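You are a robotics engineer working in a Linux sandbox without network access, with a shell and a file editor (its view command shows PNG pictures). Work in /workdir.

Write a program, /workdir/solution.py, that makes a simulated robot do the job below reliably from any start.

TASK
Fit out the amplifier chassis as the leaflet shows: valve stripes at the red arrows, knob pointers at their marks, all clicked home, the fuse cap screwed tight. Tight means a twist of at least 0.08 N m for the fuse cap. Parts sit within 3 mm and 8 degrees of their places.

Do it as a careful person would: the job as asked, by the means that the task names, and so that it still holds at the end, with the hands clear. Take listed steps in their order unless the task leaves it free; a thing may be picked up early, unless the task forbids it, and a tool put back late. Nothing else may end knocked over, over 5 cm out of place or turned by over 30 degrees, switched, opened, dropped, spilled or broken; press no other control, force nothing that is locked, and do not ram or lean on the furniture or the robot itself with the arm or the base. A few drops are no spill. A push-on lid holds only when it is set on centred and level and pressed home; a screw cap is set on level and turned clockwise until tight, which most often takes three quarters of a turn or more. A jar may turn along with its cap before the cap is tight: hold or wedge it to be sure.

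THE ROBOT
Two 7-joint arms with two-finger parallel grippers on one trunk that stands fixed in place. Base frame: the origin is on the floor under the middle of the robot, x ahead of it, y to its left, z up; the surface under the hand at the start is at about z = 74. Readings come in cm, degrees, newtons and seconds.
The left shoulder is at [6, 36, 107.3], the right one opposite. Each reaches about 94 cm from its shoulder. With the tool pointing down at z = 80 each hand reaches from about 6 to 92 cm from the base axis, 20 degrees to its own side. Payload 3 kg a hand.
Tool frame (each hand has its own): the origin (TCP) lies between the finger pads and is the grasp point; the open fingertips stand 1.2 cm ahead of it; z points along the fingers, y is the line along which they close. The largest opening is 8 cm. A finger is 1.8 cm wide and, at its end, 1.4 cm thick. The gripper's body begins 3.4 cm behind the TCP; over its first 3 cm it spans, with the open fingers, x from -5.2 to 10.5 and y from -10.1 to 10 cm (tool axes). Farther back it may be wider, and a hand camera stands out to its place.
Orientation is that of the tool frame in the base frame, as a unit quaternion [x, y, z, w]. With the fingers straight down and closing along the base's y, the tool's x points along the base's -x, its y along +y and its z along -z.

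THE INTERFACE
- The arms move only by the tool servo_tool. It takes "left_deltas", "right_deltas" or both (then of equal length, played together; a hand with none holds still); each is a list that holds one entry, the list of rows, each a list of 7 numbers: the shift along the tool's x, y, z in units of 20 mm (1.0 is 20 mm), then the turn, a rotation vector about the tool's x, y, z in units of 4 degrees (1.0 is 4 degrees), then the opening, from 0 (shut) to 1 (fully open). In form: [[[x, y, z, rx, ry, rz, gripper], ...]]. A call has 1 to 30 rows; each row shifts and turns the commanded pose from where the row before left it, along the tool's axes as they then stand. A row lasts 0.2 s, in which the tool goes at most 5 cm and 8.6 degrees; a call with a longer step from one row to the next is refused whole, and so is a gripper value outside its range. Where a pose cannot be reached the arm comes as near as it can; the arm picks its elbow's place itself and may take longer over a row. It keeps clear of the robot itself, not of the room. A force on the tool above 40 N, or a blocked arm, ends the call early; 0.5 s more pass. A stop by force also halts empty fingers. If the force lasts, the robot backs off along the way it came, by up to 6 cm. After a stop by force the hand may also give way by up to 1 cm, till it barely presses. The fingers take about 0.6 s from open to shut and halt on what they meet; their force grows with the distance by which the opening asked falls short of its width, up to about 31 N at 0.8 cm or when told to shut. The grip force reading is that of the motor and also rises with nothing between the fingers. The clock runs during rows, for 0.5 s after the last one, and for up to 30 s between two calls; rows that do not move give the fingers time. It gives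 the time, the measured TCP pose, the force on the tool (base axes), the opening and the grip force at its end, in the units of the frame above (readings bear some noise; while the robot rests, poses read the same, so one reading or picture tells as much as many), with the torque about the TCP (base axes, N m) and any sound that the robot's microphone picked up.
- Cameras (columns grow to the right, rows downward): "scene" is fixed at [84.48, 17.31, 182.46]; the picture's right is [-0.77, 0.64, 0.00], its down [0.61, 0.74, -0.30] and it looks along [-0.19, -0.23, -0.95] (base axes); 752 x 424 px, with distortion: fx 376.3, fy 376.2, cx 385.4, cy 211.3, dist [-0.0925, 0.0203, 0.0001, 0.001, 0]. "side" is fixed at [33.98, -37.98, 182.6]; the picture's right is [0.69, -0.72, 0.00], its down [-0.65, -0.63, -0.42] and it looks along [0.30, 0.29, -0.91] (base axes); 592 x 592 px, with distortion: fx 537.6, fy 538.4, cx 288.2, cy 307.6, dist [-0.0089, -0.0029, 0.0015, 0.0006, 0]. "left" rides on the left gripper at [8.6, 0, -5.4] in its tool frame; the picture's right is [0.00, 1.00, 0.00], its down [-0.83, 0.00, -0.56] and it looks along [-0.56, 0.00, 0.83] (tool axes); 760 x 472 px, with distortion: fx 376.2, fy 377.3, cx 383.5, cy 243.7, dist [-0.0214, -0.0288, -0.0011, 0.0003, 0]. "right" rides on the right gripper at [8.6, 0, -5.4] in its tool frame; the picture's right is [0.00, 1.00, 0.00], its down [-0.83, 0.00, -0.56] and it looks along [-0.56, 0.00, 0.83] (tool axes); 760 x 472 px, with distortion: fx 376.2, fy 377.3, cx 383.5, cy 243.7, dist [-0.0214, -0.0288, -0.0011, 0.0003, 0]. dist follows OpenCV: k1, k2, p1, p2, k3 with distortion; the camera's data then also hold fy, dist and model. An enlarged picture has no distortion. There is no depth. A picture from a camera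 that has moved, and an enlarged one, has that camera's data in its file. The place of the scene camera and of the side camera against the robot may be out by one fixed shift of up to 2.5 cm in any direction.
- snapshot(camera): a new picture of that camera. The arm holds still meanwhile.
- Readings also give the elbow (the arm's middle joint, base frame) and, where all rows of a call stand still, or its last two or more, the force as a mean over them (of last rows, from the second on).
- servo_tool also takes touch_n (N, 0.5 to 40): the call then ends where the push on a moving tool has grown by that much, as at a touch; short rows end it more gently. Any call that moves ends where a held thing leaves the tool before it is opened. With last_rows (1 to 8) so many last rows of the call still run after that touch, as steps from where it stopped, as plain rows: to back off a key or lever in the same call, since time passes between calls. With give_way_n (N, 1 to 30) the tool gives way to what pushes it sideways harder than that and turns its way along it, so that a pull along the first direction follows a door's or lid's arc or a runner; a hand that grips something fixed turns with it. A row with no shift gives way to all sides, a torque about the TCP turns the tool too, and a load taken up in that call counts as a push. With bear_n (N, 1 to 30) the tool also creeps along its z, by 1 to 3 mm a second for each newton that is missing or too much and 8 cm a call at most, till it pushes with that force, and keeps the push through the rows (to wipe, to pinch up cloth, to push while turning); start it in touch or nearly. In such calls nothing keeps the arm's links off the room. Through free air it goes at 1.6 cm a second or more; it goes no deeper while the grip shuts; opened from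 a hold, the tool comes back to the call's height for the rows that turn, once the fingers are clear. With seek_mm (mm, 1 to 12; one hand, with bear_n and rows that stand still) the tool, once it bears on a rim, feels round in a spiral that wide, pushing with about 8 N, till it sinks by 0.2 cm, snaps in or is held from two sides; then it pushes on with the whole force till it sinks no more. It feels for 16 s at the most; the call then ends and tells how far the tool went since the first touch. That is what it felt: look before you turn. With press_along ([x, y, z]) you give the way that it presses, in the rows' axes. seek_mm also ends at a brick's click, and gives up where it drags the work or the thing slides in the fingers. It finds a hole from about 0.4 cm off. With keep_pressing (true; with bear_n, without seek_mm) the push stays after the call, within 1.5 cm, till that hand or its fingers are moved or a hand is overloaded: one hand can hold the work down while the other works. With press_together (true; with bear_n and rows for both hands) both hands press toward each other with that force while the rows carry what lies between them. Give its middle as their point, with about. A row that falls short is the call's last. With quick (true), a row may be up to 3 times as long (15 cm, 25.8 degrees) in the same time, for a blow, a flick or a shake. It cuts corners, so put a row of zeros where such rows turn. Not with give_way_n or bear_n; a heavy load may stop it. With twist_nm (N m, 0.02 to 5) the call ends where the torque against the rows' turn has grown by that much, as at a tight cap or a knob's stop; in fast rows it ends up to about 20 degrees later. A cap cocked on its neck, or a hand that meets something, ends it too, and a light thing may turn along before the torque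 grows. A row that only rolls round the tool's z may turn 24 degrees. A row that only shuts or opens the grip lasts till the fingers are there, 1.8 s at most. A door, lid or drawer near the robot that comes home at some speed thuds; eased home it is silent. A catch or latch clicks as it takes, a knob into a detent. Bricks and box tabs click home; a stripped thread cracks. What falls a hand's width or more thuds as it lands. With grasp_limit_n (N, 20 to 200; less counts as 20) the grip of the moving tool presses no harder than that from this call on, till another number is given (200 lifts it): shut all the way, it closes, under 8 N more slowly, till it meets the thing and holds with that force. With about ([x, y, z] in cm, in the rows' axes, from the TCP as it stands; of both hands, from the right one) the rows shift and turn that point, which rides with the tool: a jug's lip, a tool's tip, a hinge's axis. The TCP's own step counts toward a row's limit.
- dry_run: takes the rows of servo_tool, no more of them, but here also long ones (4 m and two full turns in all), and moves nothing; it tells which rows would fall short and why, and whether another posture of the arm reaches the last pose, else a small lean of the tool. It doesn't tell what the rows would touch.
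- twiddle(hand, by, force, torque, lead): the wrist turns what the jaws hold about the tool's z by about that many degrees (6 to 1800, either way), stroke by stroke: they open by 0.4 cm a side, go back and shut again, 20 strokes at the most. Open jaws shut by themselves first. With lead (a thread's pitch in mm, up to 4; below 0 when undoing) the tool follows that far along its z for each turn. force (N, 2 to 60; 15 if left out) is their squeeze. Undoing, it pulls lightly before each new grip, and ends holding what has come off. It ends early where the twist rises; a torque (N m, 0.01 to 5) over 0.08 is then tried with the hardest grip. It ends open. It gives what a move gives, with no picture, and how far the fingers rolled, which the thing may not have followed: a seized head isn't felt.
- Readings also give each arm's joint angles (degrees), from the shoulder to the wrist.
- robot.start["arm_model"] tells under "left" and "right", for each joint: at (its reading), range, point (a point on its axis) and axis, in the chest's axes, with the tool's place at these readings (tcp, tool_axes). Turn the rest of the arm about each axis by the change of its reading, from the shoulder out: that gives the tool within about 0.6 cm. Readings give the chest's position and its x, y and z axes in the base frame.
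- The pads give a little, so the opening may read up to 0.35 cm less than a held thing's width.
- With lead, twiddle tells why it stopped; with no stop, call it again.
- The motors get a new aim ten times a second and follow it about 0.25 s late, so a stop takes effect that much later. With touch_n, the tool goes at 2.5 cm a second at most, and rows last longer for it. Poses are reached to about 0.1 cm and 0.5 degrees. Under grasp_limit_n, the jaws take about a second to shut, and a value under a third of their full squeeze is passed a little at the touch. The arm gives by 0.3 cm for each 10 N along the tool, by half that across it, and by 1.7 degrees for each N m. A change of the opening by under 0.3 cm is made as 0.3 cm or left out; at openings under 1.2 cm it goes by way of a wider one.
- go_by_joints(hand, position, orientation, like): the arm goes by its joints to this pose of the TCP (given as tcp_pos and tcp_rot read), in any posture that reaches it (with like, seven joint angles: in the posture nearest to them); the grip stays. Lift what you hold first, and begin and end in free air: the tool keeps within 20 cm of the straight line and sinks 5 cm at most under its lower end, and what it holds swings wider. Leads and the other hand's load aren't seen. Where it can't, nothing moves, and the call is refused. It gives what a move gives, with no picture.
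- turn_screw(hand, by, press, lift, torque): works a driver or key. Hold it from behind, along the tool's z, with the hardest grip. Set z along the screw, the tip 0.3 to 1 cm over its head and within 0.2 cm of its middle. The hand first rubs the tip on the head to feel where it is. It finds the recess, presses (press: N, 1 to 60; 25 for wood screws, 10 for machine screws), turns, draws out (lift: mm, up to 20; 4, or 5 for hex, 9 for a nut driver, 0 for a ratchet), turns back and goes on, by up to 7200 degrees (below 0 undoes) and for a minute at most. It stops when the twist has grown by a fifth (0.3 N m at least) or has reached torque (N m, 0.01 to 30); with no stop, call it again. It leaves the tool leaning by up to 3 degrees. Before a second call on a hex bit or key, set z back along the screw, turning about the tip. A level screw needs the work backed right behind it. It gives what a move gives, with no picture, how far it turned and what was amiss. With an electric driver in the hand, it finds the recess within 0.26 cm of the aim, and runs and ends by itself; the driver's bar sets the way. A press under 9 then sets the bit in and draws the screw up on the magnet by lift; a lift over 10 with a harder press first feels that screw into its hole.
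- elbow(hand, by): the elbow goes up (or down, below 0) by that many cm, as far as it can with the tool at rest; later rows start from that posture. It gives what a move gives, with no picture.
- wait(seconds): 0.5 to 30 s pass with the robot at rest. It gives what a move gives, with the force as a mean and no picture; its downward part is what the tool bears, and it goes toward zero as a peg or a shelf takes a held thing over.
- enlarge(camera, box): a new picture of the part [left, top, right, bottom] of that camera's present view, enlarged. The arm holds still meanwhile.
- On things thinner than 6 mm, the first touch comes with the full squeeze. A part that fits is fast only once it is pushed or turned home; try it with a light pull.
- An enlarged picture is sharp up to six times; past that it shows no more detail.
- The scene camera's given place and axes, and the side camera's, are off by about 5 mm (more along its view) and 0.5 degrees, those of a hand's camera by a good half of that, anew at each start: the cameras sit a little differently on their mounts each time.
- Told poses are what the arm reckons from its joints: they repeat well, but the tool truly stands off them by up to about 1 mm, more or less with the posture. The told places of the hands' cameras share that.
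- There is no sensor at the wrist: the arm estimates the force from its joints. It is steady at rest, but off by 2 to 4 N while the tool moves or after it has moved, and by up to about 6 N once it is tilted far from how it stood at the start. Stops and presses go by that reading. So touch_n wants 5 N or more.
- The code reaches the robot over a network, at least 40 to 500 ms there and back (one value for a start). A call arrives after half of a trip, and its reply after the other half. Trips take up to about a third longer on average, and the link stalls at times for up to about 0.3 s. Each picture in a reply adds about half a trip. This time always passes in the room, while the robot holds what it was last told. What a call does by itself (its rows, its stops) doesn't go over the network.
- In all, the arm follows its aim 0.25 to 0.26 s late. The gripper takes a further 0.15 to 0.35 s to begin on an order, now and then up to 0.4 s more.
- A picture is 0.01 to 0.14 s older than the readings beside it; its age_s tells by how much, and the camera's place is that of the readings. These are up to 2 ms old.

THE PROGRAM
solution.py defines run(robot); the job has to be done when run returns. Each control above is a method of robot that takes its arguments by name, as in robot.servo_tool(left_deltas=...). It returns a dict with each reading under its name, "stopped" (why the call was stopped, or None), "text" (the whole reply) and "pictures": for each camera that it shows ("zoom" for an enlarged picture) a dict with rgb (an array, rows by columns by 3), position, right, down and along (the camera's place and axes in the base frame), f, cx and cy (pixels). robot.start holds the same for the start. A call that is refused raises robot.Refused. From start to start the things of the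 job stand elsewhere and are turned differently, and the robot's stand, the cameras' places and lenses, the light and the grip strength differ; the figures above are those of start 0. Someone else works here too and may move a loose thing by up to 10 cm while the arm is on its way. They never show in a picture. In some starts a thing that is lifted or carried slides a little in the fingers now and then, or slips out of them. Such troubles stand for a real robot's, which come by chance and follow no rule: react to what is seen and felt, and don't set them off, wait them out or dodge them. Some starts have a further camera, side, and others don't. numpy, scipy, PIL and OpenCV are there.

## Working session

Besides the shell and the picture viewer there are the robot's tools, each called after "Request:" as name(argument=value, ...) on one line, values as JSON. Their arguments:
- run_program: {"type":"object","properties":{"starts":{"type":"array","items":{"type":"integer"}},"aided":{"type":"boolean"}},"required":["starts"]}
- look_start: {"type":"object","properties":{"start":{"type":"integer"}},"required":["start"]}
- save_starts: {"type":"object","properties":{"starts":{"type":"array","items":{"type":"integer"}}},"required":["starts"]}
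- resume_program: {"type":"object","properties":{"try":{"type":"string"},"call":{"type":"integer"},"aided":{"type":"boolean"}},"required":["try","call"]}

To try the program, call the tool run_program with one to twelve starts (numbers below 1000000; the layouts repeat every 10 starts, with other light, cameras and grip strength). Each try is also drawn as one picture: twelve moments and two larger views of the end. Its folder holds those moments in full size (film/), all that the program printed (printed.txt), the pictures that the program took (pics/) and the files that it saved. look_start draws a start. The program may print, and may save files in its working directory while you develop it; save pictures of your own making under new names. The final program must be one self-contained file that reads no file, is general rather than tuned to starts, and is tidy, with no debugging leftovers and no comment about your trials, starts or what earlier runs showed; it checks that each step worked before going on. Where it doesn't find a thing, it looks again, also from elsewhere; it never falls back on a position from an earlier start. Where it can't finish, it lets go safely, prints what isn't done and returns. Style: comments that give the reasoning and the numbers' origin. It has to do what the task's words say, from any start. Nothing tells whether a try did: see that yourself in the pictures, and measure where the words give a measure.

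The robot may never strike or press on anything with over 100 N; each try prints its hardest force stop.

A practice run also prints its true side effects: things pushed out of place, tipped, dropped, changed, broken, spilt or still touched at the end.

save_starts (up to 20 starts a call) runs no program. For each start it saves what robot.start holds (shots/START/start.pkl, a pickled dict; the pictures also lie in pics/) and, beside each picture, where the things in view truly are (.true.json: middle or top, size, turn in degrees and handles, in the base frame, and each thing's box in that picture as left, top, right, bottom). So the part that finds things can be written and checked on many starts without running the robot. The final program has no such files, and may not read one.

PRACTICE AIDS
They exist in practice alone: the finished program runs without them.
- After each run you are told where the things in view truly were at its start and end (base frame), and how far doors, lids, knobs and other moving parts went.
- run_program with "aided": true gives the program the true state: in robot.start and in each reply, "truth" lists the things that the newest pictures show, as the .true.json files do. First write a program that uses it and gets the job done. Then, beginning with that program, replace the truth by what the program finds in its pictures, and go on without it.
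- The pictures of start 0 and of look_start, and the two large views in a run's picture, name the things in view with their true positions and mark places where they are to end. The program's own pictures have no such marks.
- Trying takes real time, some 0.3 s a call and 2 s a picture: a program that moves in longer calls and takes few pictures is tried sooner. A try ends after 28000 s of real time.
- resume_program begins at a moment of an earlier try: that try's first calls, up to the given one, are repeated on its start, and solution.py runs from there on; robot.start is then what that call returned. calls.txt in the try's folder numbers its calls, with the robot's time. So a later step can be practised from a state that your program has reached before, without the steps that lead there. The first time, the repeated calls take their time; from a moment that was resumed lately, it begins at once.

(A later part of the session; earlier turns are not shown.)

```bash
cd /workdir; cat src/40_bench.py
```

```text
# ---------------------------------------------------------------------------------------------
# The bench: what stands where, as the pictures show it
# ---------------------------------------------------------------------------------------------

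CELL = 0.2                               # side of a cell of the height maps
CORNER = np.array([10.0, -90.0])         # they cover all that the hands can reach on the table
MAP_SIZE = (550, 900)
SURE = 0.45                              # score from which a shape counts as seen


@dataclass(eq=False)
class Part:
    kind: Kind
    pose: np.ndarray
    seat: Seat = None        # where it is fitted
    marked: bool = False     # whether the pose's spin is that of its stripe or pointer

    @property
    def place(self):
        return place_of(self.pose)

    @property
    def tilt(self):
        return float(angle_between(axis_of(self.pose), UP))


def cells_of(points):
    index = np.rint((points[..., :2] - CORNER) / CELL).astype(int)
    return np.clip(index[..., 0], 0, MAP_SIZE[0] - 1), np.clip(index[..., 1], 0, MAP_SIZE[1] - 1)


def raise_to(heights, outline, top):
    """Raise a height map to top inside the convex hull of the outline's points."""
    mask = np.zeros(MAP_SIZE, np.uint8)
    hull = cv2.convexHull(np.rint((outline[:, 1::-1] - CORNER[::-1]) / CELL * 16).astype(np.int32))
    cv2.fillConvexPoly(mask, hull, 1, shift=4)
    np.maximum(heights, top, out=heights, where=mask > 0, casting="unsafe")


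def raise_over(heights, kind, pose):
    """Raise a height map to the upper side of a part."""
    points = carry(pose, kind.skin)
    np.maximum.at(heights, cells_of(points), points[:, 2].astype(np.float32))


def search(views, shape, poses, spots, step, keep, axis=2, floor=None):
    """The best poses of a shape from a coarse search; the poses are tried at and around each spot.

    With a height map as floor, places under it are left out.
    """
    offsets = grid(np.arange(-3, 4), np.arange(-3, 4), [0]) * step
    found, scores = [], []
    for spot in spots:
        near = [view for view in views if view.covers(frame(place=spot), shape)]
        table = sweep(near, shape, shifted(poses, spot), offsets)
        if floor is not None:
            table *= spot[2] + poses[:, 2, 3:] > floor[cells_of(spot + offsets)]
        which, where = np.unravel_index(np.argsort(-table, axis=None)[:60], table.shape)
        found.append(shifted(poses[which], spot + offsets[where]))
        scores.append(table[which, where])
    found, scores = np.concatenate(found), np.concatenate(scores)
    return found[distinct(found, scores, keep, 1.7 * step, axis=axis)]


def best_fit(views, shape, guesses, prior, reaches, tolerance=0.12):
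    """The pose that fits best after refining each guess, and its score."""
    poses = refine(views, shape, guesses, prior, reaches)
    scores = agreement(views, shape, poses, tolerance)
    return poses[scores.argmax()], scores.max()


def polish(views, kind, pose):
    """Refine from many starts around a pose: a part may lean, or a shadow may have caught the fit."""
    scatter = np.random.default_rng(0).normal(size=(24, 6)) * np.r_[0.25, 0.25, 0.3, np.radians([13.0, 13.0, 9.0])]
    scatter[0] = 0.0
    before = 0.3
    for share in (1.0, -1.0, 0.7, -0.7, 0.5):
        pose, score = best_fit(views, kind.shape, moved(pose, share * scatter), doubt(0.5, 20.0), (0.35, 0.25, 0.15, 0.12))
        if score < before + 0.015:
            break
        before = score
    return pose


def read_mark(views, kind, pose):
    """The pose spun so that its x points at the stripe or pointer, or None if that doesn't show."""
    angles = np.arange(0.0, 360.0, 2.0)
    if kind.mark == "pointer":  # (height, radius, share of the axis in the face's normal) of hoops that cross the mark
        hoops, aside = [(kind.length, radius, 1.0) for radius in (0.5, 0.65, 0.8, 0.92)], 0.24
    else:
        hoops, aside = [(z, 1.6, 0.0) for z in (1.6, 1.95, 2.3, 2.65, 2.95)], 0.4
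    total, count = np.zeros((2, len(angles)))
    for view in views:
        own = refine([view], kind.shape, pose[None], doubt(0.1, 0.5, pose[:3, :3]), (0.25, 0.15, 0.1))[0]
        # A white mark is bright in all three colours, a black one dark in all.
        ink = np.log(view.rgb.min(2) + np.float32(20)) if kind.ink > 0 else -np.log(view.rgb.max(2) + np.float32(20))
        for z, radius, share in hoops:
            points = carry(own, radius * heading(angles) + (z - kind.length / 2) * UP)
            normals = (share * UP + (1 - share) * heading(angles)) @ own[:3, :3].T
            weight = np.clip(5 * dot(normals, unit(place_of(view.camera) - points)) - 0.5, 0.0, 1.0) * view.shows(points)
            values, step = sample(ink, view.project(points)), int(np.degrees(aside / radius) / 2)
            total += weight * np.minimum(values - np.maximum(np.roll(values, step), np.roll(values, -step)), 0.8).clip(-0.1)
            count += weight
    ridge = ndimage.gaussian_filter1d(total / (count + 1.5), 2.0, mode="wrap")
    if ridge.max() < 0.2:
        return None
    peak = np.maximum(ridge - 0.4 * ridge.max(), 0.0) * (np.abs(wrap(angles - angles[ridge.argmax()])) < 20)
    return pose @ frame(yawed(bearing(peak @ heading(angles))))


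def find_chassis(views, middle):
    """The chassis' rough pose from wide pictures of the table around a point on it, or None."""
    spots = middle + grid(np.arange(-21, 22, 7), np.arange(-35, 36, 7), [MAT_HEIGHT + CHASSIS_HEIGHT])
    guesses = search(views, CHASSIS_OUTLINE, frame(yawed(np.arange(0.0, 360.0, 5.0))), spots, 1.0, 6, axis=0)
    pose, score = best_fit(views, CHASSIS_OUTLINE, guesses, doubt((2, 2, 1), (0.1, 0.1, 5)), (1.2, 0.8, 0.5, 0.3), 0.25)
    return pose if score > 0.7 else None


def adjoint(pose, about):
    """Turns a small move of a pose, in its own axes, into the same move about a point, in the base's."""
    matrix = np.kron(np.eye(2), pose[:3, :3])
    matrix[:3, 3:] = np.cross(pose[:3, :3].T, about - place_of(pose)).T
    return matrix


def calibrate(views, chassis, arms):
    """Fit the chassis' pose together with how each camera sits on its mount, and each one's white."""
    total = np.zeros(6 + 6 * len(arms))
    prior = linalg.block_diag(doubt(5.0, (0.05, 0.05, 10.0)), *[doubt((0.25, 0.25, 0.5), 0.3)] * len(arms))
    slop = np.linalg.inv(doubt(0.06, 0.08))  # the tool stands off its told pose anew in each picture
    for reach in (1.0, 0.7, 0.5, 0.35, 0.25, 0.15, 0.12, 0.12):
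        matrix, vector = prior.copy(), -prior @ total
        for view in views:
            own, pull = (a[0] for a in view.pulls(CHASSIS, chassis[None], reach))
            lever = adjoint(view.tool, place_of(chassis))
            soft = np.linalg.inv(np.eye(6) + own @ lever @ slop @ lever.T)
            chain = np.hstack([np.eye(6)] + [-adjoint(view.camera, place_of(chassis)) * (arm is view.arm) for arm in arms])
            matrix += chain.T @ soft @ own @ chain
            vector += chain.T @ soft @ pull
        step = np.linalg.solve(matrix, vector)
        total += step
        chassis = moved(chassis, step[:6])
        for arm, change in zip(arms, step[6:].reshape(-1, 6)):
            arm.mount = arm.mount @ moved(np.eye(4), change)
    bare = carry(chassis, grid([-4.5, 1.5], np.arange(-2, 15, 2), [0]))  # plain grey metal
    for arm in arms:
        rgb = np.concatenate([sample(v.rgb, v.project(bare))[v.shows(bare)] for v in views if v.arm is arm]) + 1.0
        rgb = rgb[rgb.max(1) <= max(245, np.median(rgb.max(1)))]
        arm.white = np.median(rgb / rgb[:, 1:2], axis=0)
    return chassis


def rests(kind):
    """The ways in which a part can rest on a level top at the origin."""
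    lying = heading(np.arange(0.0, 360.0, 12.0 if kind.length > 3.0 else 30.0))
    axes = np.concatenate([[UP], [-UP] * kind.topsy or np.zeros((0, 3)), lying])
    return frame(turn(swing(UP, axes)), np.outer(np.where(axes[:, 2] == 0, kind.radius, kind.length / 2), UP))


class Bench:
    def __init__(self, chassis):
        self.chassis = chassis
        self.table = chassis[2, 3] - CHASSIS_HEIGHT - MAT_HEIGHT
        self.ground = np.full(MAP_SIZE, self.table, np.float32)  # the table and the mat on it
        self.fixed = self.ground.copy()                          # with the leaflet and the cloth
        self.bare = np.zeros(MAP_SIZE, bool)                     # where a part may be put down
        self.holders, self.leaflet, self.parts = [], None, []

    # ---- the fixed things

    def plan_view(self, views, colour, height):
        """The share of a colour at each cell of the maps, over all the pictures that show it."""
        points = np.c_[CORNER + CELL * grid(range(0, MAP_SIZE[0], 2), range(0, MAP_SIZE[1], 2)), np.full(np.prod(MAP_SIZE) // 4, height)]
        total, count = np.zeros((2, len(points)), np.float32)
        for view in views:
            seen = view.shows(points)
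            total[seen] += sample(view.paints[COLOURS.index(colour)].astype(np.float32), view.project(points[seen]) / 2)
            count += seen
        return np.kron((total / np.maximum(count, 1)).reshape(np.array(MAP_SIZE) // 2), np.ones((2, 2), np.float32))

    @staticmethod
    def blobs(mask, least):
        """The cells of each patch in a mask that covers at least that many square cm."""
        mask = cv2.morphologyEx(mask.astype(np.uint8), cv2.MORPH_OPEN, np.ones((5, 5), np.uint8))
        count, labels, stats, _ = cv2.connectedComponentsWithStats(mask)
        return [np.argwhere(labels == k) for k in range(1, count) if stats[k, cv2.CC_STAT_AREA] * CELL ** 2 >= least]

    def find_furniture(self, views):
        top = self.table + MAT_HEIGHT
        mat = np.concatenate(self.blobs(self.plan_view(views, "mat", top) > 0.5, 60.0) + [np.zeros((0, 2), int)])
        outline = carry(self.chassis, corners((-10, 10), (-16, 16), [-CHASSIS_HEIGHT]))
        middle, size, angle = cv2.minAreaRect(np.concatenate([CORNER + CELL * mat, outline[:, :2]]).astype(np.float32))
        x, y = np.outer(size, [-0.5, 0.5])
        pose = refine(views, Flat([rectangle(x, y, 0.0)]), frame(yawed(angle), [[*middle, top]]), doubt((1, 1, 0.02), (0.01, 0.01, 1)))[0]
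        raise_to(self.ground, carry(pose, corners(x, y, [0.0])), top)
        self.fixed = self.ground.copy()

        spots = place_of(self.chassis) * [1, 1, 0] + grid(np.arange(7, 29, 7), np.arange(-49, 50, 7), [self.table])
        guesses = search(views, LEAFLET, frame(yawed(np.arange(-30.0, 31.0, 3.0))), spots, 1.0, 12, axis=0)
        pose, score = best_fit(views, LEAFLET, guesses, doubt((2, 2, 0.3), (0.1, 1, 3)), (1.2, 0.8, 0.5, 0.3), 0.3)
        if score > SURE:
            self.leaflet = carry(pose, LEAFLET_CORNERS)
            for share in np.linspace(0.0, 1.0, 30):  # steps over the sheet, and its prop behind it
                foot = self.leaflet[:2] + max(share - 0.04, -0.02) * (self.leaflet[:1:-1] - self.leaflet[:2])
                raise_to(self.fixed, np.r_[foot, self.leaflet[2:] + 8.0 * pose[:3, 0]], np.interp(share, [0, 1], self.leaflet[1:3, 2]))
        self.hide_chassis(views)

        for cloth in self.blobs(self.plan_view(views, "yellow", self.table + 1.0) > 0.4, 25.0):
            mask = np.zeros(MAP_SIZE, np.uint8)
            mask[tuple(cloth.T)] = 1
            inward = CELL * cv2.distanceTransform(cv2.morphologyEx(mask, cv2.MORPH_CLOSE, np.ones((15, 15))), cv2.DIST_L2, 3)
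            self.fixed = np.maximum(self.fixed, self.table + np.minimum(0.8 * inward, 4.5))  # its folds pile up inwards
        self.bare = self.plan_view(views, "mat", top) + self.plan_view(views, "grey", self.table) * (1 - self.plan_view(views, "dark", self.table)) > 0.6
        self.find_holders(views)

    def find_holders(self, views):
        top = self.table + MAT_HEIGHT + HOLDER_HEIGHT
        self.holders, left = [], list(HOLDERS)
        fits = []
        for blob in self.blobs(cv2.morphologyEx(self.plan_view(views, "wood", top), cv2.MORPH_CLOSE, np.ones((7, 7))) > 0.4, 4.0):
            spot = np.r_[CORNER + CELL * blob.mean(0), top]
            for holder in HOLDERS:
                guesses = search(views, holder.shape, frame(yawed(np.arange(0.0, 180.0, 4.0))), [spot], 0.7, 4, axis=0)
                fits.append((*best_fit(views, holder.shape, guesses, doubt((1, 1, 0.02), (0.01, 0.01, 5)), (0.5, 0.3, 0.2, 0.12)), holder))
        for pose, score, holder in sorted(fits, key=lambda fit: -fit[1]):
            if score > SURE and holder in left and all(norm(place_of(pose) - place_of(other)) > 4.0 for _, other in self.holders):
                self.holders.append((holder, pose))
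                left.remove(holder)

    def hide_chassis(self, views):
        for view in views:
            view.hide(carry(self.chassis, corners((-10.1, 10.1), (-16.1, 16.1), [0.0])))
            view.hide(carry(self.chassis, corners(*TRANSFORMER)))

    def supports(self):
        """Heights of all that a part can lie on."""
        heights = self.ground.copy()
        for holder, pose in self.holders:
            raise_to(heights, carry(pose, corners((-0.5, 0.5), (-0.5, 0.5), [0]) * [holder.width, holder.length, 0]), pose[2, 3])
        raise_to(heights, carry(self.chassis, corners((-10, 10), (-16, 16), [0])), self.chassis[2, 3])
        return heights

    def holes(self, kind):
        """The poses of a part of this kind in each hole that takes it."""
        return [pose @ frame(place=[0.0, y, kind.length / 2 - kind.sunk])
                for holder, pose in self.holders if kind in holder.takes for y in holder.holes]

    # ---- the loose parts

    def busy_spots(self, views, middle, span, on_chassis):
        """Points on a grid, at each height of support there, with the edges and colours seen near them."""
        supports = self.supports()
        spots = middle * [1, 1, 0] + grid(*(np.arange(-s, s + 0.1, 4.2) for s in span), [0])
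        patch = grid(np.linspace(-2.7, 2.7, 10), np.linspace(-2.7, 2.7, 10), [0])
        spots = np.array([spot + level * UP for spot in spots for level in np.unique(supports[cells_of(spot + 0.8 * patch)])
                          if self.fixed[cells_of(spot + patch)].min() < level + 2.0 and (level > self.table + 4.0) == on_chassis])
        points = spots[:, None] + patch + 1.2 * UP
        total, count = np.zeros((len(spots), 1 + len(COLOURS))), np.zeros((len(spots), 1))
        for view in views:
            seen = view.shows(points)
            pixels = view.project(points) / 2
            # A part shows edges in many directions; the rim of the mat or of a rack in few.
            maps = [np.sort(view.layers[:8], axis=0)[4], *view.layers[8:]]
            total += np.transpose([((sample(layer, pixels) > 128) * seen).sum(1) for layer in maps])
            count += seen.sum(1, keepdims=True)
        return spots, total / (count + 30)

    def possible(self, kind, poses):
        """False for poses in which a part would be inside its support or hang in the air."""
        supports, hull = self.supports(), kind.hull(poses)
        borne = (hull[..., 2] - supports[cells_of(hull)]).min(-1) < 0.7
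        under = np.maximum(supports, self.fixed)[cells_of(place_of(poses))]
        return borne & (place_of(poses)[:, 2] > under + 0.5 * min(kind.radius, 0.4))

    def settle(self, views, kind, pose):
        """The nearest pose at rest on a level top or in a hole, unless the pictures speak against it."""
        hull = kind.hull(pose)
        level = min(np.unique(self.supports()[cells_of(hull)]), key=lambda height: abs(height - hull[:, 2].min()))
        along = axis_of(pose)
        if abs(along[2]) > 0.7:
            rest = frame(turn(swing(along, UP * np.sign(along[2]))) @ pose[:3, :3], [*pose[:2, 3], level + kind.length / 2])
            rest[2, 3] = next((hole[2, 3] for hole in self.holes(kind) if norm(place_of(hole) - place_of(pose)) < 0.6), rest[2, 3])
            prior = doubt((0.3, 0.3, 0.01), 0.1)
        else:
            rest = frame(turn(swing(along, along * [1, 1, 0])) @ pose[:3, :3], [*pose[:2, 3], level + kind.radius])
            prior = doubt((0.3, 0.3, 0.05), (1.5, 1.5, 10.0))
        if abs(rest[2, 3] - pose[2, 3]) > 0.5:
            return pose
        rest = refine(views, kind.shape, rest[None], prior, (0.25, 0.15, 0.12, 0.12))[0]
        at_rest, free = agreement(views, kind.shape, np.array([rest, pose]))
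        return rest if at_rest > free - 0.06 else pose

    def find_parts(self, views, wanted, middle, span, on_chassis=False):
        """Search an area for parts of the wanted kinds: first in the holes, then everywhere."""
        wanted, found = list(wanted), []
        guesses = {}
        for kind in dict.fromkeys(wanted):
            holes = [pose for pose in self.holes(kind) if np.all(np.abs(place_of(pose) - middle)[:2] < np.add(span, 2))]
            if holes:
                guesses[kind] = refine(views, kind.shape, np.array(holes), doubt(0.15, 2.0), (0.3, 0.2, 0.12))
        found += self.claim(views, wanted, guesses, SURE)

        spots, evidence = self.busy_spots(views, middle, span, on_chassis)
        guesses, floor = {}, np.maximum(self.supports(), self.fixed)
        for kind in dict.fromkeys(wanted):
            near = spots[(evidence[:, 0] > 0.03) & (evidence[:, 1 + int(kind.shape.spots[0, 0])] > 0.01)]
            if len(near):
                poses = search(views, kind.shape, rests(kind), near, 0.6, 15 + 15 * wanted.count(kind), floor=floor)
                poses = refine(views, kind.shape, poses, doubt((0.5, 0.5, 0.15), 10.0))
                poses = poses[self.possible(kind, poses)]
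                scores = agreement(views, kind.shape, poses)
                best = [k for k in distinct(poses, scores, 2 + wanted.count(kind)) if scores[k] > 0.3]
                poses = np.reshape([polish(views, kind, poses[k]) for k in best], (-1, 4, 4))
                guesses[kind] = poses[self.possible(kind, poses)]
        return found + self.claim(views, wanted, guesses, SURE)

    def claim(self, views, wanted, guesses, least):
        """Take the best guesses one by one off the wanted list; each is then struck from the pictures."""
        scores = {kind: np.append(agreement(views, kind.shape, poses), 0.0) for kind, poses in guesses.items()}
        found = []
        while kinds := [kind for kind in wanted if kind in scores and scores[kind].max() > least]:
            # A large shape that fits explains more of the pictures than a small one that fits as well.
            kind = max(kinds, key=lambda k: (scores[k].max() - 0.3) * np.sqrt(k.length * k.radius))
            part = Part(kind, self.settle(views, kind, guesses[kind][scores[kind].argmax()]))
            part.score = scores[kind].max()
            found.append(part)
            wanted.remove(kind)
            for view in views:
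                view.hide(part.place + 1.1 * (kind.hull(part.pose) - part.place))
            for other, poses in guesses.items():
                gap = norm(place_of(poses) - part.place)
                scores[other][np.flatnonzero(gap < kind.radius)] = 0.0
                near = np.flatnonzero((gap < 12.0) & (scores[other][:-1] > 0.7*least))
                scores[other][near] = agreement(views, other.shape, poses[near])
        self.rest = {k.name: (scores[k].max(), place_of(guesses[k][scores[k][:-1].argmax()]) - place_of(self.chassis)) for k in scores if len(guesses[k])}
        return found
```

```bash
cd /workdir; cat src/50_arm.py
```

```text
# ---------------------------------------------------------------------------------------------
# An arm with its hand and camera
# ---------------------------------------------------------------------------------------------

class Mishap(Exception):
    """A step didn't work out; the bench has to be looked at again."""


def finger_points():
    """The skin of the finger on the +y side, from its pad; it thickens towards the hand."""
    points = []
    for z in (1.2, 0.7, 0.1, -0.6, -1.4, -2.3, -3.2):
        thick = np.interp(z, [-2.3, 1.2], [2.6, 1.4])
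        points += [grid([-0.95, 0.95], [0.0, thick / 2, thick], [z]), grid([-0.32, 0.32], [0.0, thick], [z])]
    return np.concatenate(points)


def body_points():
    """The skin of the gripper's body, the box on its back, the camera with its bracket and the wrist."""
    across = np.linspace(-10.1, 10.1, 17)
    points = [grid([-2.1, -0.7, 0.7, 2.1], across, [-3.4]), grid([-5.2, -3.8], [-1.7, 0.0, 1.7], [-4.9, -6.6, -8.3])]
    points += [grid([-half, half], across, [z]) for z, half in ((-4.8, 2.3), (-6.3, 2.5), (-8.0, 2.8), (-10.0, 3.2))]
    points += [grid([x], [-2.2, -0.7, 0.7, 2.2], [z]) for x, z in
               ((4.5, -8.6), (6.0, -7.8), (7.6, -6.6), (8.6, -5.6), (9.7, -5.2), (10.6, -6.2), (11.3, -7.3), (9.5, -9.0))]
    return np.concatenate(points + [circle(0, 0, z, 4.7, 14)[:, :3] for z in (-11.0, -13.5, -16.0)])


FINGER, BODY = finger_points(), body_points()
BOWL = np.concatenate([circle(0, 0, -np.cos(a), np.sin(a), n)[:, :3] for a, n in ((0.0, 1), (0.6, 7), (1.2, 11))])


def fingers(openings):
    """The skins of both fingers in the tool's frame, for one opening or for each of several."""
    one = FINGER + np.multiply.outer(openings, [0.0, 0.5, 0.0])[..., None, :]
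    return np.concatenate([one, one * [1, -1, 1]], axis=-2)


class Arm:
    def __init__(self, robot, side):
        self.robot, self.side, self.reply = robot, side, robot.start
        self.sign = 1.0 if side == "left" else -1.0
        self.shoulder = np.add(robot.start["chest position"], robot.start["arm_model"][side]["point"][0])
        camera = robot.start["pictures"][side]
        told = frame(np.transpose([camera[k] for k in ("right", "down", "along")]), camera["position"])
        self.lens = np.linalg.inv(self.tool) @ told
        self.f, self.centre = camera["f"], np.array([camera["cx"], camera["cy"]])
        self.size = np.array(camera["rgb"].shape[1::-1])
        self.mount, self.white = np.eye(4), np.ones(3)  # the camera's errors; calibrate() sets them
        self.aperture = 8.0                             # the opening asked
        self.load, self.hold = None, None               # the part in the fingers, and its pose in the tool's frame
        self.home = frame(DOWN, self.shoulder + [32.0, 12.0 * self.sign, 0.0])  # clear of the other arm's work

    @property
    def tool(self):
        return frame(Rotation.from_quat(self.reply[self.side + "_tcp_rot"]).as_matrix(), self.reply[self.side + "_tcp_pos"])

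    @property
    def opening(self):
        return self.reply[self.side + "_opening"]

    def heard(self, sound):
        return any(sound in line for line in self.reply["text"].splitlines() if "heard" in line)

    # ---- what it can reach

    def posture(self, poses):
        """The strain (infinite out of reach) and the skin of the wrist for these poses of the tool.

        The lengths and ranges are those of robot.start["arm_model"]: upper arm 32.66, forearm 39.28
        with a kink of 12.1 degrees, and the last joint's axis 8.8 from the wrist, 20.7 behind the
        TCP.  The elbow is taken to stand upright over the line from shoulder to wrist.
        """
        along, x = axis_of(poses), poses[..., :3, 0]
        flange = place_of(poses) - 20.7 * along
        forearm = unit(flange - self.shoulder)
        for _ in range(8):
            back = unit(dot(forearm, along)[..., None] * along - forearm)
            wrist = flange + 8.8 * back
            reach, out = norm(wrist - self.shoulder), unit((wrist - self.shoulder) * [1, 1, 0])
            bend = np.arccos(np.clip((reach ** 2 + 39.28 ** 2 - 32.66 ** 2) / (2 * reach * 39.28), -1, 1))
            pitch = (np.arccos((wrist - self.shoulder)[..., 2] / reach) + bend + np.radians(12.1))[..., None]
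            forearm = np.sin(pitch) * out + np.cos(pitch) * UP
        left = np.cross(along, back)
        roll, flex = angle_between(left, np.cross(UP, out)), angle_between(forearm, along)
        twist = wrap(self.sign * np.degrees(np.arctan2(-dot(np.cross(back, x), along), dot(back, x))) + 45.0)
        # Each of these runs from 0, where it is easy, to 1 at a limit that leaves some room to spare.
        strains = np.stack([(reach - 66.0) / 4.7, (32.0 - reach) / 8.0, (roll - 50.0) / 50.0, (35.0 - flex) / 20.0,
                            (flex - 130.0) / 30.0, (np.abs(twist) - 110.0) / 40.0,
                            (-self.sign * poses[..., 1, 3] - 8.0) / 16.0]).clip(0.0)
        strain = np.where(strains.max(0) < 1.0, np.square(strains).sum(0), np.inf)
        joints = np.stack([wrist, wrist + 8.0 * left, wrist + 7.0 * left - 11.0 * forearm, flange], axis=-2)
        return strain, (joints[..., None, :] + 5.8 * BOWL).reshape(joints.shape[:-2] + (-1, 3))

    def between(self, start, goal, stride):
        """Poses from one to another, turning the way round that the last joint's range allows."""
        ends = []
        for pose in (start, goal):
            lean = swing(-UP, axis_of(pose))
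            yaw = bearing((turn(-lean) @ pose[:3, :3] @ DOWN)[:, 0])
            middle = bearing(place_of(pose) - self.shoulder) - 45.0 * self.sign
            ends.append(np.r_[place_of(pose), lean, middle + wrap(yaw - middle)])
        way = ends[1] - ends[0]
        degrees = min(8.0, 3.0 * stride)  # a row may turn by 8.6 degrees
        steps = np.linspace(*ends, int(max(norm(way[:3]) / stride, (norm(way[3:6]) + abs(way[6])) / degrees)) + 2)
        return frame(turn(steps[:, 3:6]) @ yawed(steps[:, 6]) @ DOWN, steps[:, :3])

    # ---- moving

    def follow(self, poses, **how):
        """Go through these poses from the first one on.  Tells why the arm stopped early, if it did."""
        steps = np.linalg.inv(poses[:-1]) @ poses[1:]
        rows = np.c_[place_of(steps) / 2.0, Rotation.from_matrix(steps[:, :3, :3]).as_rotvec(degrees=True) / 4.0,
                     np.full(len(steps), self.aperture / 8.0)]
        for first in range(0, len(rows), 30):
            self.reply = self.robot.servo_tool(**{self.side + "_deltas": [rows[first:first + 30].tolist()]}, **how)
            LOG(self, how)
            if self.load and self.opening < min(self.load.kind.radius, 0.5):
                raise Mishap(f"the {self.load.kind.name} slipped out of the fingers")
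            if self.reply["stopped"]:
                break
        return self.reply["stopped"]

    def glide(self, goal, stride=3.0, **how):
        return self.follow(self.between(self.tool, goal, stride), **how)

    def stand(self, rows, **how):
        return self.follow(np.array([self.tool] * (rows + 1)), **how)

    def grip(self, aperture):
        self.aperture = aperture
        self.stand(1)

    def release(self, aperture):
        self.load = None
        self.grip(aperture)

    # ---- looking

    def viewpoints(self, target, azimuth, slant, distance):
        """Poses of the tool from which the camera looks at a point along these headings and slants."""
        axes = yawed(azimuth) @ turn(np.outer(20.0 - slant, [0, 1, 0])) @ DOWN  # 20 degrees in, the fingers are out of the way
        ray = heading(azimuth) * np.sin(np.radians(slant))[:, None] - np.outer(np.cos(np.radians(slant)), UP)
        return frame(axes, target - distance[:, None] * ray - axes @ place_of(self.lens))

    def picture(self, target, width):
        """An enlarged picture that is about that many cm wide at a point."""
        x, y, depth = carry(np.linalg.inv(self.tool @ self.lens), [target])[0]
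        half = self.size / 2 * np.clip(width * self.f / depth / self.size[0], 1 / 6, 1)
        middle = np.clip(self.centre + self.f * np.array([x, y]) / depth, half, self.size - half)
        reply = self.robot.enlarge(camera=self.side, box=[int(v) for v in np.r_[middle - half, middle + half]])
        view = View(reply["pictures"]["zoom"], self, target)
        for finger in np.split(fingers(self.opening + 0.1), 2):
            view.hide(carry(view.tool, finger * [1.15, 1.0, 1.0] + 0.1 * UP))
        return view
```

```bash
cd /workdir; cat src/60_plan.py
```

```text
# ---------------------------------------------------------------------------------------------
# Planning.  The hand comes to each part and leaves it straight up and down, so a height map of
# the bench tells which poses are free.
# ---------------------------------------------------------------------------------------------

SPINS = np.arange(0.0, 360.0, 10.0)
MARGINS = (0.12, 0.5, 0.9, 1.4, 2.0)                # room kept around things, from tight to ample
CRAMP = np.array([np.inf, 6.0, 2.5, 1.0, 0.0])      # the cost of having none, the least, ... of that room
DETOUR = 8.0                                        # the cost of putting a part down on the way


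@dataclass
class Grasps:
    """All the ways to take a kind of part."""
    poses: np.ndarray        # of the tool in the part's frame, by spin about its axis and by grasp
    widths: np.ndarray
    openings: np.ndarray     # of the fingers as they come and go
    costs: np.ndarray


@lru_cache(maxsize=None)
def grasps_of(kind):
    """The fingers close across the part, pitched from its top (0) to its foot (180), or on its ends."""
    found = []
    pitches = np.r_[np.arange(0.0, 61.0, 7.5), np.arange(75.0, 166.0, 15.0)]
    line_of_touch = np.arange(kind.body[-1][0], kind.length - 0.5 * bool(kind.shape.dome), 0.05)
    for pitch, station in itertools.product(np.r_[pitches, -pitches[1:], 180.0], kind.stations):
        if abs(pitch) > 90.0 and kind.topsy:
            station = kind.length - station
        axes, radius = turn([0.0, pitch, 0.0]) @ DOWN, kind.body[-1][2]
        cos, sin = np.abs(heading(pitch)[:2])
        # The bite is how far the axis passes ahead of the TCP.  For a lying part it follows from
        # how far the pad's leading corner (0.95 aside, 1.2 ahead) may dig past the axis.
        digs = np.array([radius - 0.2, 0.3] + [0.08] * bool(cos < 0.01) if sin > 0.4 else [])
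        for bite in np.unique(np.r_[0.0, 0.5, 1.2 - (digs - 0.95 * cos) / max(sin, 0.4)].clip(0.0).round(2)):
            tcp = station * UP - bite * axes[:, 2]
            x, _, z = ((np.outer(line_of_touch, UP) - tcp) @ axes).T
            touch = 0.05 * np.sum((np.abs(x) < 0.95) & (z > -0.7) & (z < 1.2))
            dig = (1.2 - bite) * sin + 0.95 * cos
            if touch >= min(0.7, 1.2 * radius):
                cost = 2.5 * max(1.9 - touch, 0.0) + 12.0 * max(0.6 - dig, 0.0) + 0.4 * bite
                found.append((frame(axes, tcp - kind.length / 2 * UP), 2 * radius, cost))
    if 3.0 < kind.length < 7.0 and kind.radius > 0.5:
        # Taken by its ends it squares itself to the pads, so they may come a little askew.
        for side, skew, roll, bite in itertools.product((90.0, -90.0), (0.0, 10.0, -10.0), (0.0, 6.0, -6.0), (0.3, 0.6)):
            axes = turn([0.0, 90.0, 0.0]) @ DOWN @ yawed(side + skew) @ turn([roll, 0.0, 0.0])
            found.append((frame(axes, -bite * axes[:, 2]), kind.length, 4.0 + bite + 0.2 * (abs(skew) + abs(roll))))
    poses, widths, costs = (np.array(column * 2) for column in zip(*found))
    snug = np.arange(len(poses)) >= len(found)  # each grasp with 1 cm to spare on each side, and with 0.4
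    return Grasps(frame(yawed(SPINS))[:, None] @ poses, widths, np.minimum(widths + np.where(snug, 0.8, 2.0), 8.0), costs + 1.5 * snug)


class Room:
    """The free space over the bench, with one part left out: the one that is to be moved."""

    def __init__(self, bench, *without):
        self.bench, self.heights = bench, np.maximum(bench.fixed, bench.supports())
        top = bench.chassis[2, 3]
        raise_to(self.heights, carry(bench.chassis, corners(*TRANSFORMER)), top + TRANSFORMER[2][1])
        for spots, radius, height in FITTINGS:
            for spot in spots:
                raise_to(self.heights, carry(bench.chassis, circle(*spot, 0.0, radius)[:, :3]), top + height)
        for part in bench.parts:
            if part not in without:
                raise_over(self.heights, part.kind, part.pose)
        things = (self.heights > bench.ground + 0.05).astype(np.float32)
        discs = [cv2.getStructuringElement(cv2.MORPH_ELLIPSE, (2 * round(margin / CELL) + 1,) * 2) for margin in MARGINS]
        self.grown = np.dstack([cv2.dilate(self.heights + 0.4 * margin * things, disc) + 0.12 for margin, disc in zip(MARGINS, discs)])

    def cramp(self, points, rank, itself):
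        """How many of the margins each set of points keeps; the body's rank is one above the fingers'."""
        cells, z = cells_of(points), points[..., 2]
        room = np.min(z[..., None] - self.grown[..., rank:rank + 4][cells], axis=-2)
        return np.sum(room > rank * np.array([0.1, 0.4, 0.7, 1.0]), axis=-1) * np.all(itself[cells] < z - 0.4 * rank, axis=-1)

    def costs(self, arms, tools, openings, kind=None, pose=None):
        """For each arm the cost of each pose of the tool, around a part of some kind at some pose."""
        itself = np.zeros(MAP_SIZE, np.float32)
        if kind:
            raise_over(itself, kind, pose)
        shape, openings = tools.shape[:-2], np.broadcast_to(openings, tools.shape[:-2]).ravel()
        tools = tools.reshape(-1, 4, 4).astype(np.float32)
        lean, roll = angle_between(axis_of(tools), -UP), np.abs(angle_between(tools[:, :3, 1], UP) - 90.0)
        live = np.flatnonzero((lean < 61.0) & (roll < 31.0))
        kept = self.cramp(carry(tools[live], fingers(openings[live]).astype(np.float32)), 0, itself)
        live, kept = live[kept > 0], kept[kept > 0]
        kept = np.minimum(kept, self.cramp(carry(tools[live], BODY.astype(np.float32)), 1, itself))
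        live, kept = live[kept > 0], kept[kept > 0]
        costs = np.full((len(arms), len(tools)), np.inf)
        for row, arm in zip(costs, arms) if len(live) else ():
            strain, wrist = arm.posture(tools[live])
            strain = np.maximum(strain, arm.posture(shifted(tools[live], 7.0 * UP))[0])
            row[live] = CRAMP[np.minimum(kept, self.cramp(wrist, 1, itself))] + 3.0 * strain + (lean[live] / 30.0) ** 2 + (roll[live] / 10.0) ** 2
        return costs.reshape((len(arms),) + shape)

    def table(self, arms, kind, pose):
        """The costs by arm, spin and grasp for taking a part at a pose, or for leaving it there."""
        grasps = grasps_of(kind)
        return self.costs(arms, pose @ grasps.poses, grasps.openings, kind, pose) + grasps.costs / 2

    def shortfall(self, arm, tools, load=True):
        """By how much each pose of the tool lies too low for a passage with what the hand holds."""
        points = np.r_[fingers(arm.opening), fingers(max(arm.aperture, arm.opening)), BODY]
        if arm.load and load:
            points = np.r_[points, arm.load.kind.hull(arm.hold)]
        points = np.concatenate([carry(tools, points), arm.posture(tools)[1]], axis=-2)
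        return (self.grown[..., -1][cells_of(points)] + 1.0 - points[..., 2]).max(-1)

    def route(self, arm, goal):
        """Straight up, across as low as is safe (a part that slips then falls least), and straight down."""
        direct = arm.between(arm.tool, goal, 1.0)
        needed = direct[:, 2, 3] + self.shortfall(arm, direct).clip(0.0)
        needed = ndimage.maximum_filter1d(needed, 7)  # the arm lags and so cuts corners
        ridge = np.minimum(np.maximum.accumulate(needed), np.maximum.accumulate(needed[::-1])[::-1])
        ridge = np.max(ridge[:, None] - 0.7 * np.abs(np.subtract.outer(*[np.arange(len(ridge))] * 2)), axis=0)
        across = shifted(direct, np.outer(ridge - direct[:, 2, 3], UP))
        across = across[np.unique(np.r_[0:len(across):2, len(across) - 1])]
        return np.concatenate([arm.between(direct[0], across[0], 2.0), across, arm.between(across[-1], goal, 2.0)])

    def open_spots(self, anchors):
        """Near each anchor the most open place on the bare, level table or mat."""
        bench = self.bench
        free = CELL * cv2.distanceTransform(((self.heights <= bench.ground) & bench.bare).astype(np.uint8), cv2.DIST_L2, 3)
        level = cv2.morphologyEx(bench.ground, cv2.MORPH_GRADIENT, np.ones((25, 25))) == 0
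        cells = np.argwhere(level & (free > 4.0))
        spots = np.c_[CORNER + CELL * cells, bench.ground[tuple(cells.T)]]
        merit, chosen = np.minimum(free[tuple(cells.T)], 11.0), []
        for anchor in anchors if len(spots) else ():
            chosen.append(spots[np.argmax(merit - 0.35 * norm((spots - anchor)[:, :2]))])
            merit = merit - 20.0 * (norm(spots - chosen[-1]) < 5.0)
        return chosen


@dataclass
class Move:
    """An arm takes a part with the tool at one pose and lets go of it with the tool at another."""
    cost: float
    arm: Arm
    start: np.ndarray
    end: np.ndarray
    width: float
    opening: float
    seat: Seat = None        # None where the part is only put down


class Planner:
    """Finds the next move that brings a part nearer to its seat."""

    def __init__(self, bench, arms, part, seat, *ignored):
        self.arms, self.part, self.kind, self.seat = arms, part, part.kind, seat
        self.room, self.grasps = Room(bench, part, *ignored), grasps_of(part.kind)
        self.pose = part.pose
        if part.tilt > 45.0:  # spin its frame so that some grasps come from straight above
            self.pose = part.pose @ frame(yawed(bearing(part.pose[2, :3])))
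        self.keyed = bool(self.kind.mark) and part.marked and part.tilt <= 45.0
        self.taking = self.room.table(arms, self.kind, self.pose)

    @cached_property
    def seating(self):
        costs = self.room.table(self.arms, self.kind, self.seat.pose(self.room.bench.chassis))
        lean = angle_between(axis_of(self.grasps.poses[0]), -UP)
        if self.kind is FUSE_CAP:  # it is screwed on about the tool's own axis, to and fro by 50 degrees
            return ndimage.maximum_filter1d(np.where(lean < 1.0, costs, np.inf), 11, axis=1, mode="wrap")
        return costs + (lean / 12.0) ** 2

    @cached_property
    def spots(self):
        middle = np.mean([arm.shoulder for arm in self.arms], axis=0) + [46.0, 0.0, 0.0]
        anchors = [self.part.place, place_of(self.seat.pose(self.room.bench.chassis)), middle, middle + [0, 20, 0], middle - [0, 20, 0]]
        return self.room.open_spots(anchors)

    @cached_property
    def stands(self):
        """The part upright on each open spot, with the costs there.  The fuse is too slim to stand."""
        poses = [frame(place=spot + self.kind.length / 2 * UP) for spot in self.spots if self.kind is not FUSE]
        return [(pose, self.room.table(self.arms, self.kind, pose)) for pose in poses]

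    def move(self, pose, leaving, later, seat=None):
        """The best move to a pose.  later: the cost of the rest, for each spin that the part may get there."""
        spins = range(len(SPINS)) if np.ndim(later) else [0]
        totals = np.array([self.taking + np.roll(leaving, -k, axis=1) + np.ravel(later)[k] for k in spins], np.float32)
        k, arm, spin, grasp = np.unravel_index(totals.argmin(), totals.shape)
        start, end = self.pose @ self.grasps.poses[spin, grasp], pose @ self.grasps.poses[(spin + k) % len(SPINS), grasp]
        return Move(totals.min() + 0.04 * norm(place_of(end) - place_of(start)), self.arms[arm], start, end,
                    self.grasps.widths[grasp], self.grasps.openings[grasp], seat)

    def home(self):
        """Straight to the seat.  A part that lies or leans is not known well enough for that."""
        if self.part.tilt > 6.0 and self.kind is not FUSE or self.kind.mark and not self.keyed:
            return []
        return [self.move(self.seat.pose(self.room.bench.chassis), self.seating, 0.0 if self.keyed else np.zeros(len(SPINS)), self.seat)]

    def upright(self):
        """To stand on an open spot from which either arm can take it to the seat."""
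        moves = []
        for pose, costs in self.stands:
            later = np.array([np.min(np.roll(costs, -k, axis=1) + self.seating) for k in range(len(SPINS))])
            later = later if self.keyed else np.full(len(SPINS), later.min())
            moves.append(self.move(pose, costs, DETOUR + later + 0.04 * norm(place_of(pose) - place_of(self.seat.pose(self.room.bench.chassis)))))
        return moves

    def lying(self):
        """To lie on an open spot, turned so that it can be stood up from there."""
        onward = np.min([costs.min(1) for _, costs in self.stands] or [self.seating.min(1)], axis=0)
        moves = []
        for spot, along in itertools.product(self.spots[::2], heading(np.arange(0.0, 360.0, 60.0))):
            pose = frame(np.transpose([UP, np.cross(along, UP), along]), spot + self.kind.radius * UP)
            costs = self.room.table(self.arms, self.kind, pose)
            moves.append(self.move(pose, costs, np.full(len(SPINS), 2 * DETOUR + 5.0 + np.min(costs.min(1) + onward))))
        return moves

    def best(self, *stages):
        """The cheapest move, or None.  Detours are only worked out where they may pay."""
        moves = []
        for rank, stage in enumerate(stages or (self.home, self.upright, self.lying)):
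            if np.isfinite(self.taking.min()) and all(move.cost > rank * DETOUR + self.taking.min() + 4.0 for move in moves):
                moves += [move for move in stage() if np.isfinite(move.cost)]
        return min(moves, key=lambda move: move.cost, default=None)
```

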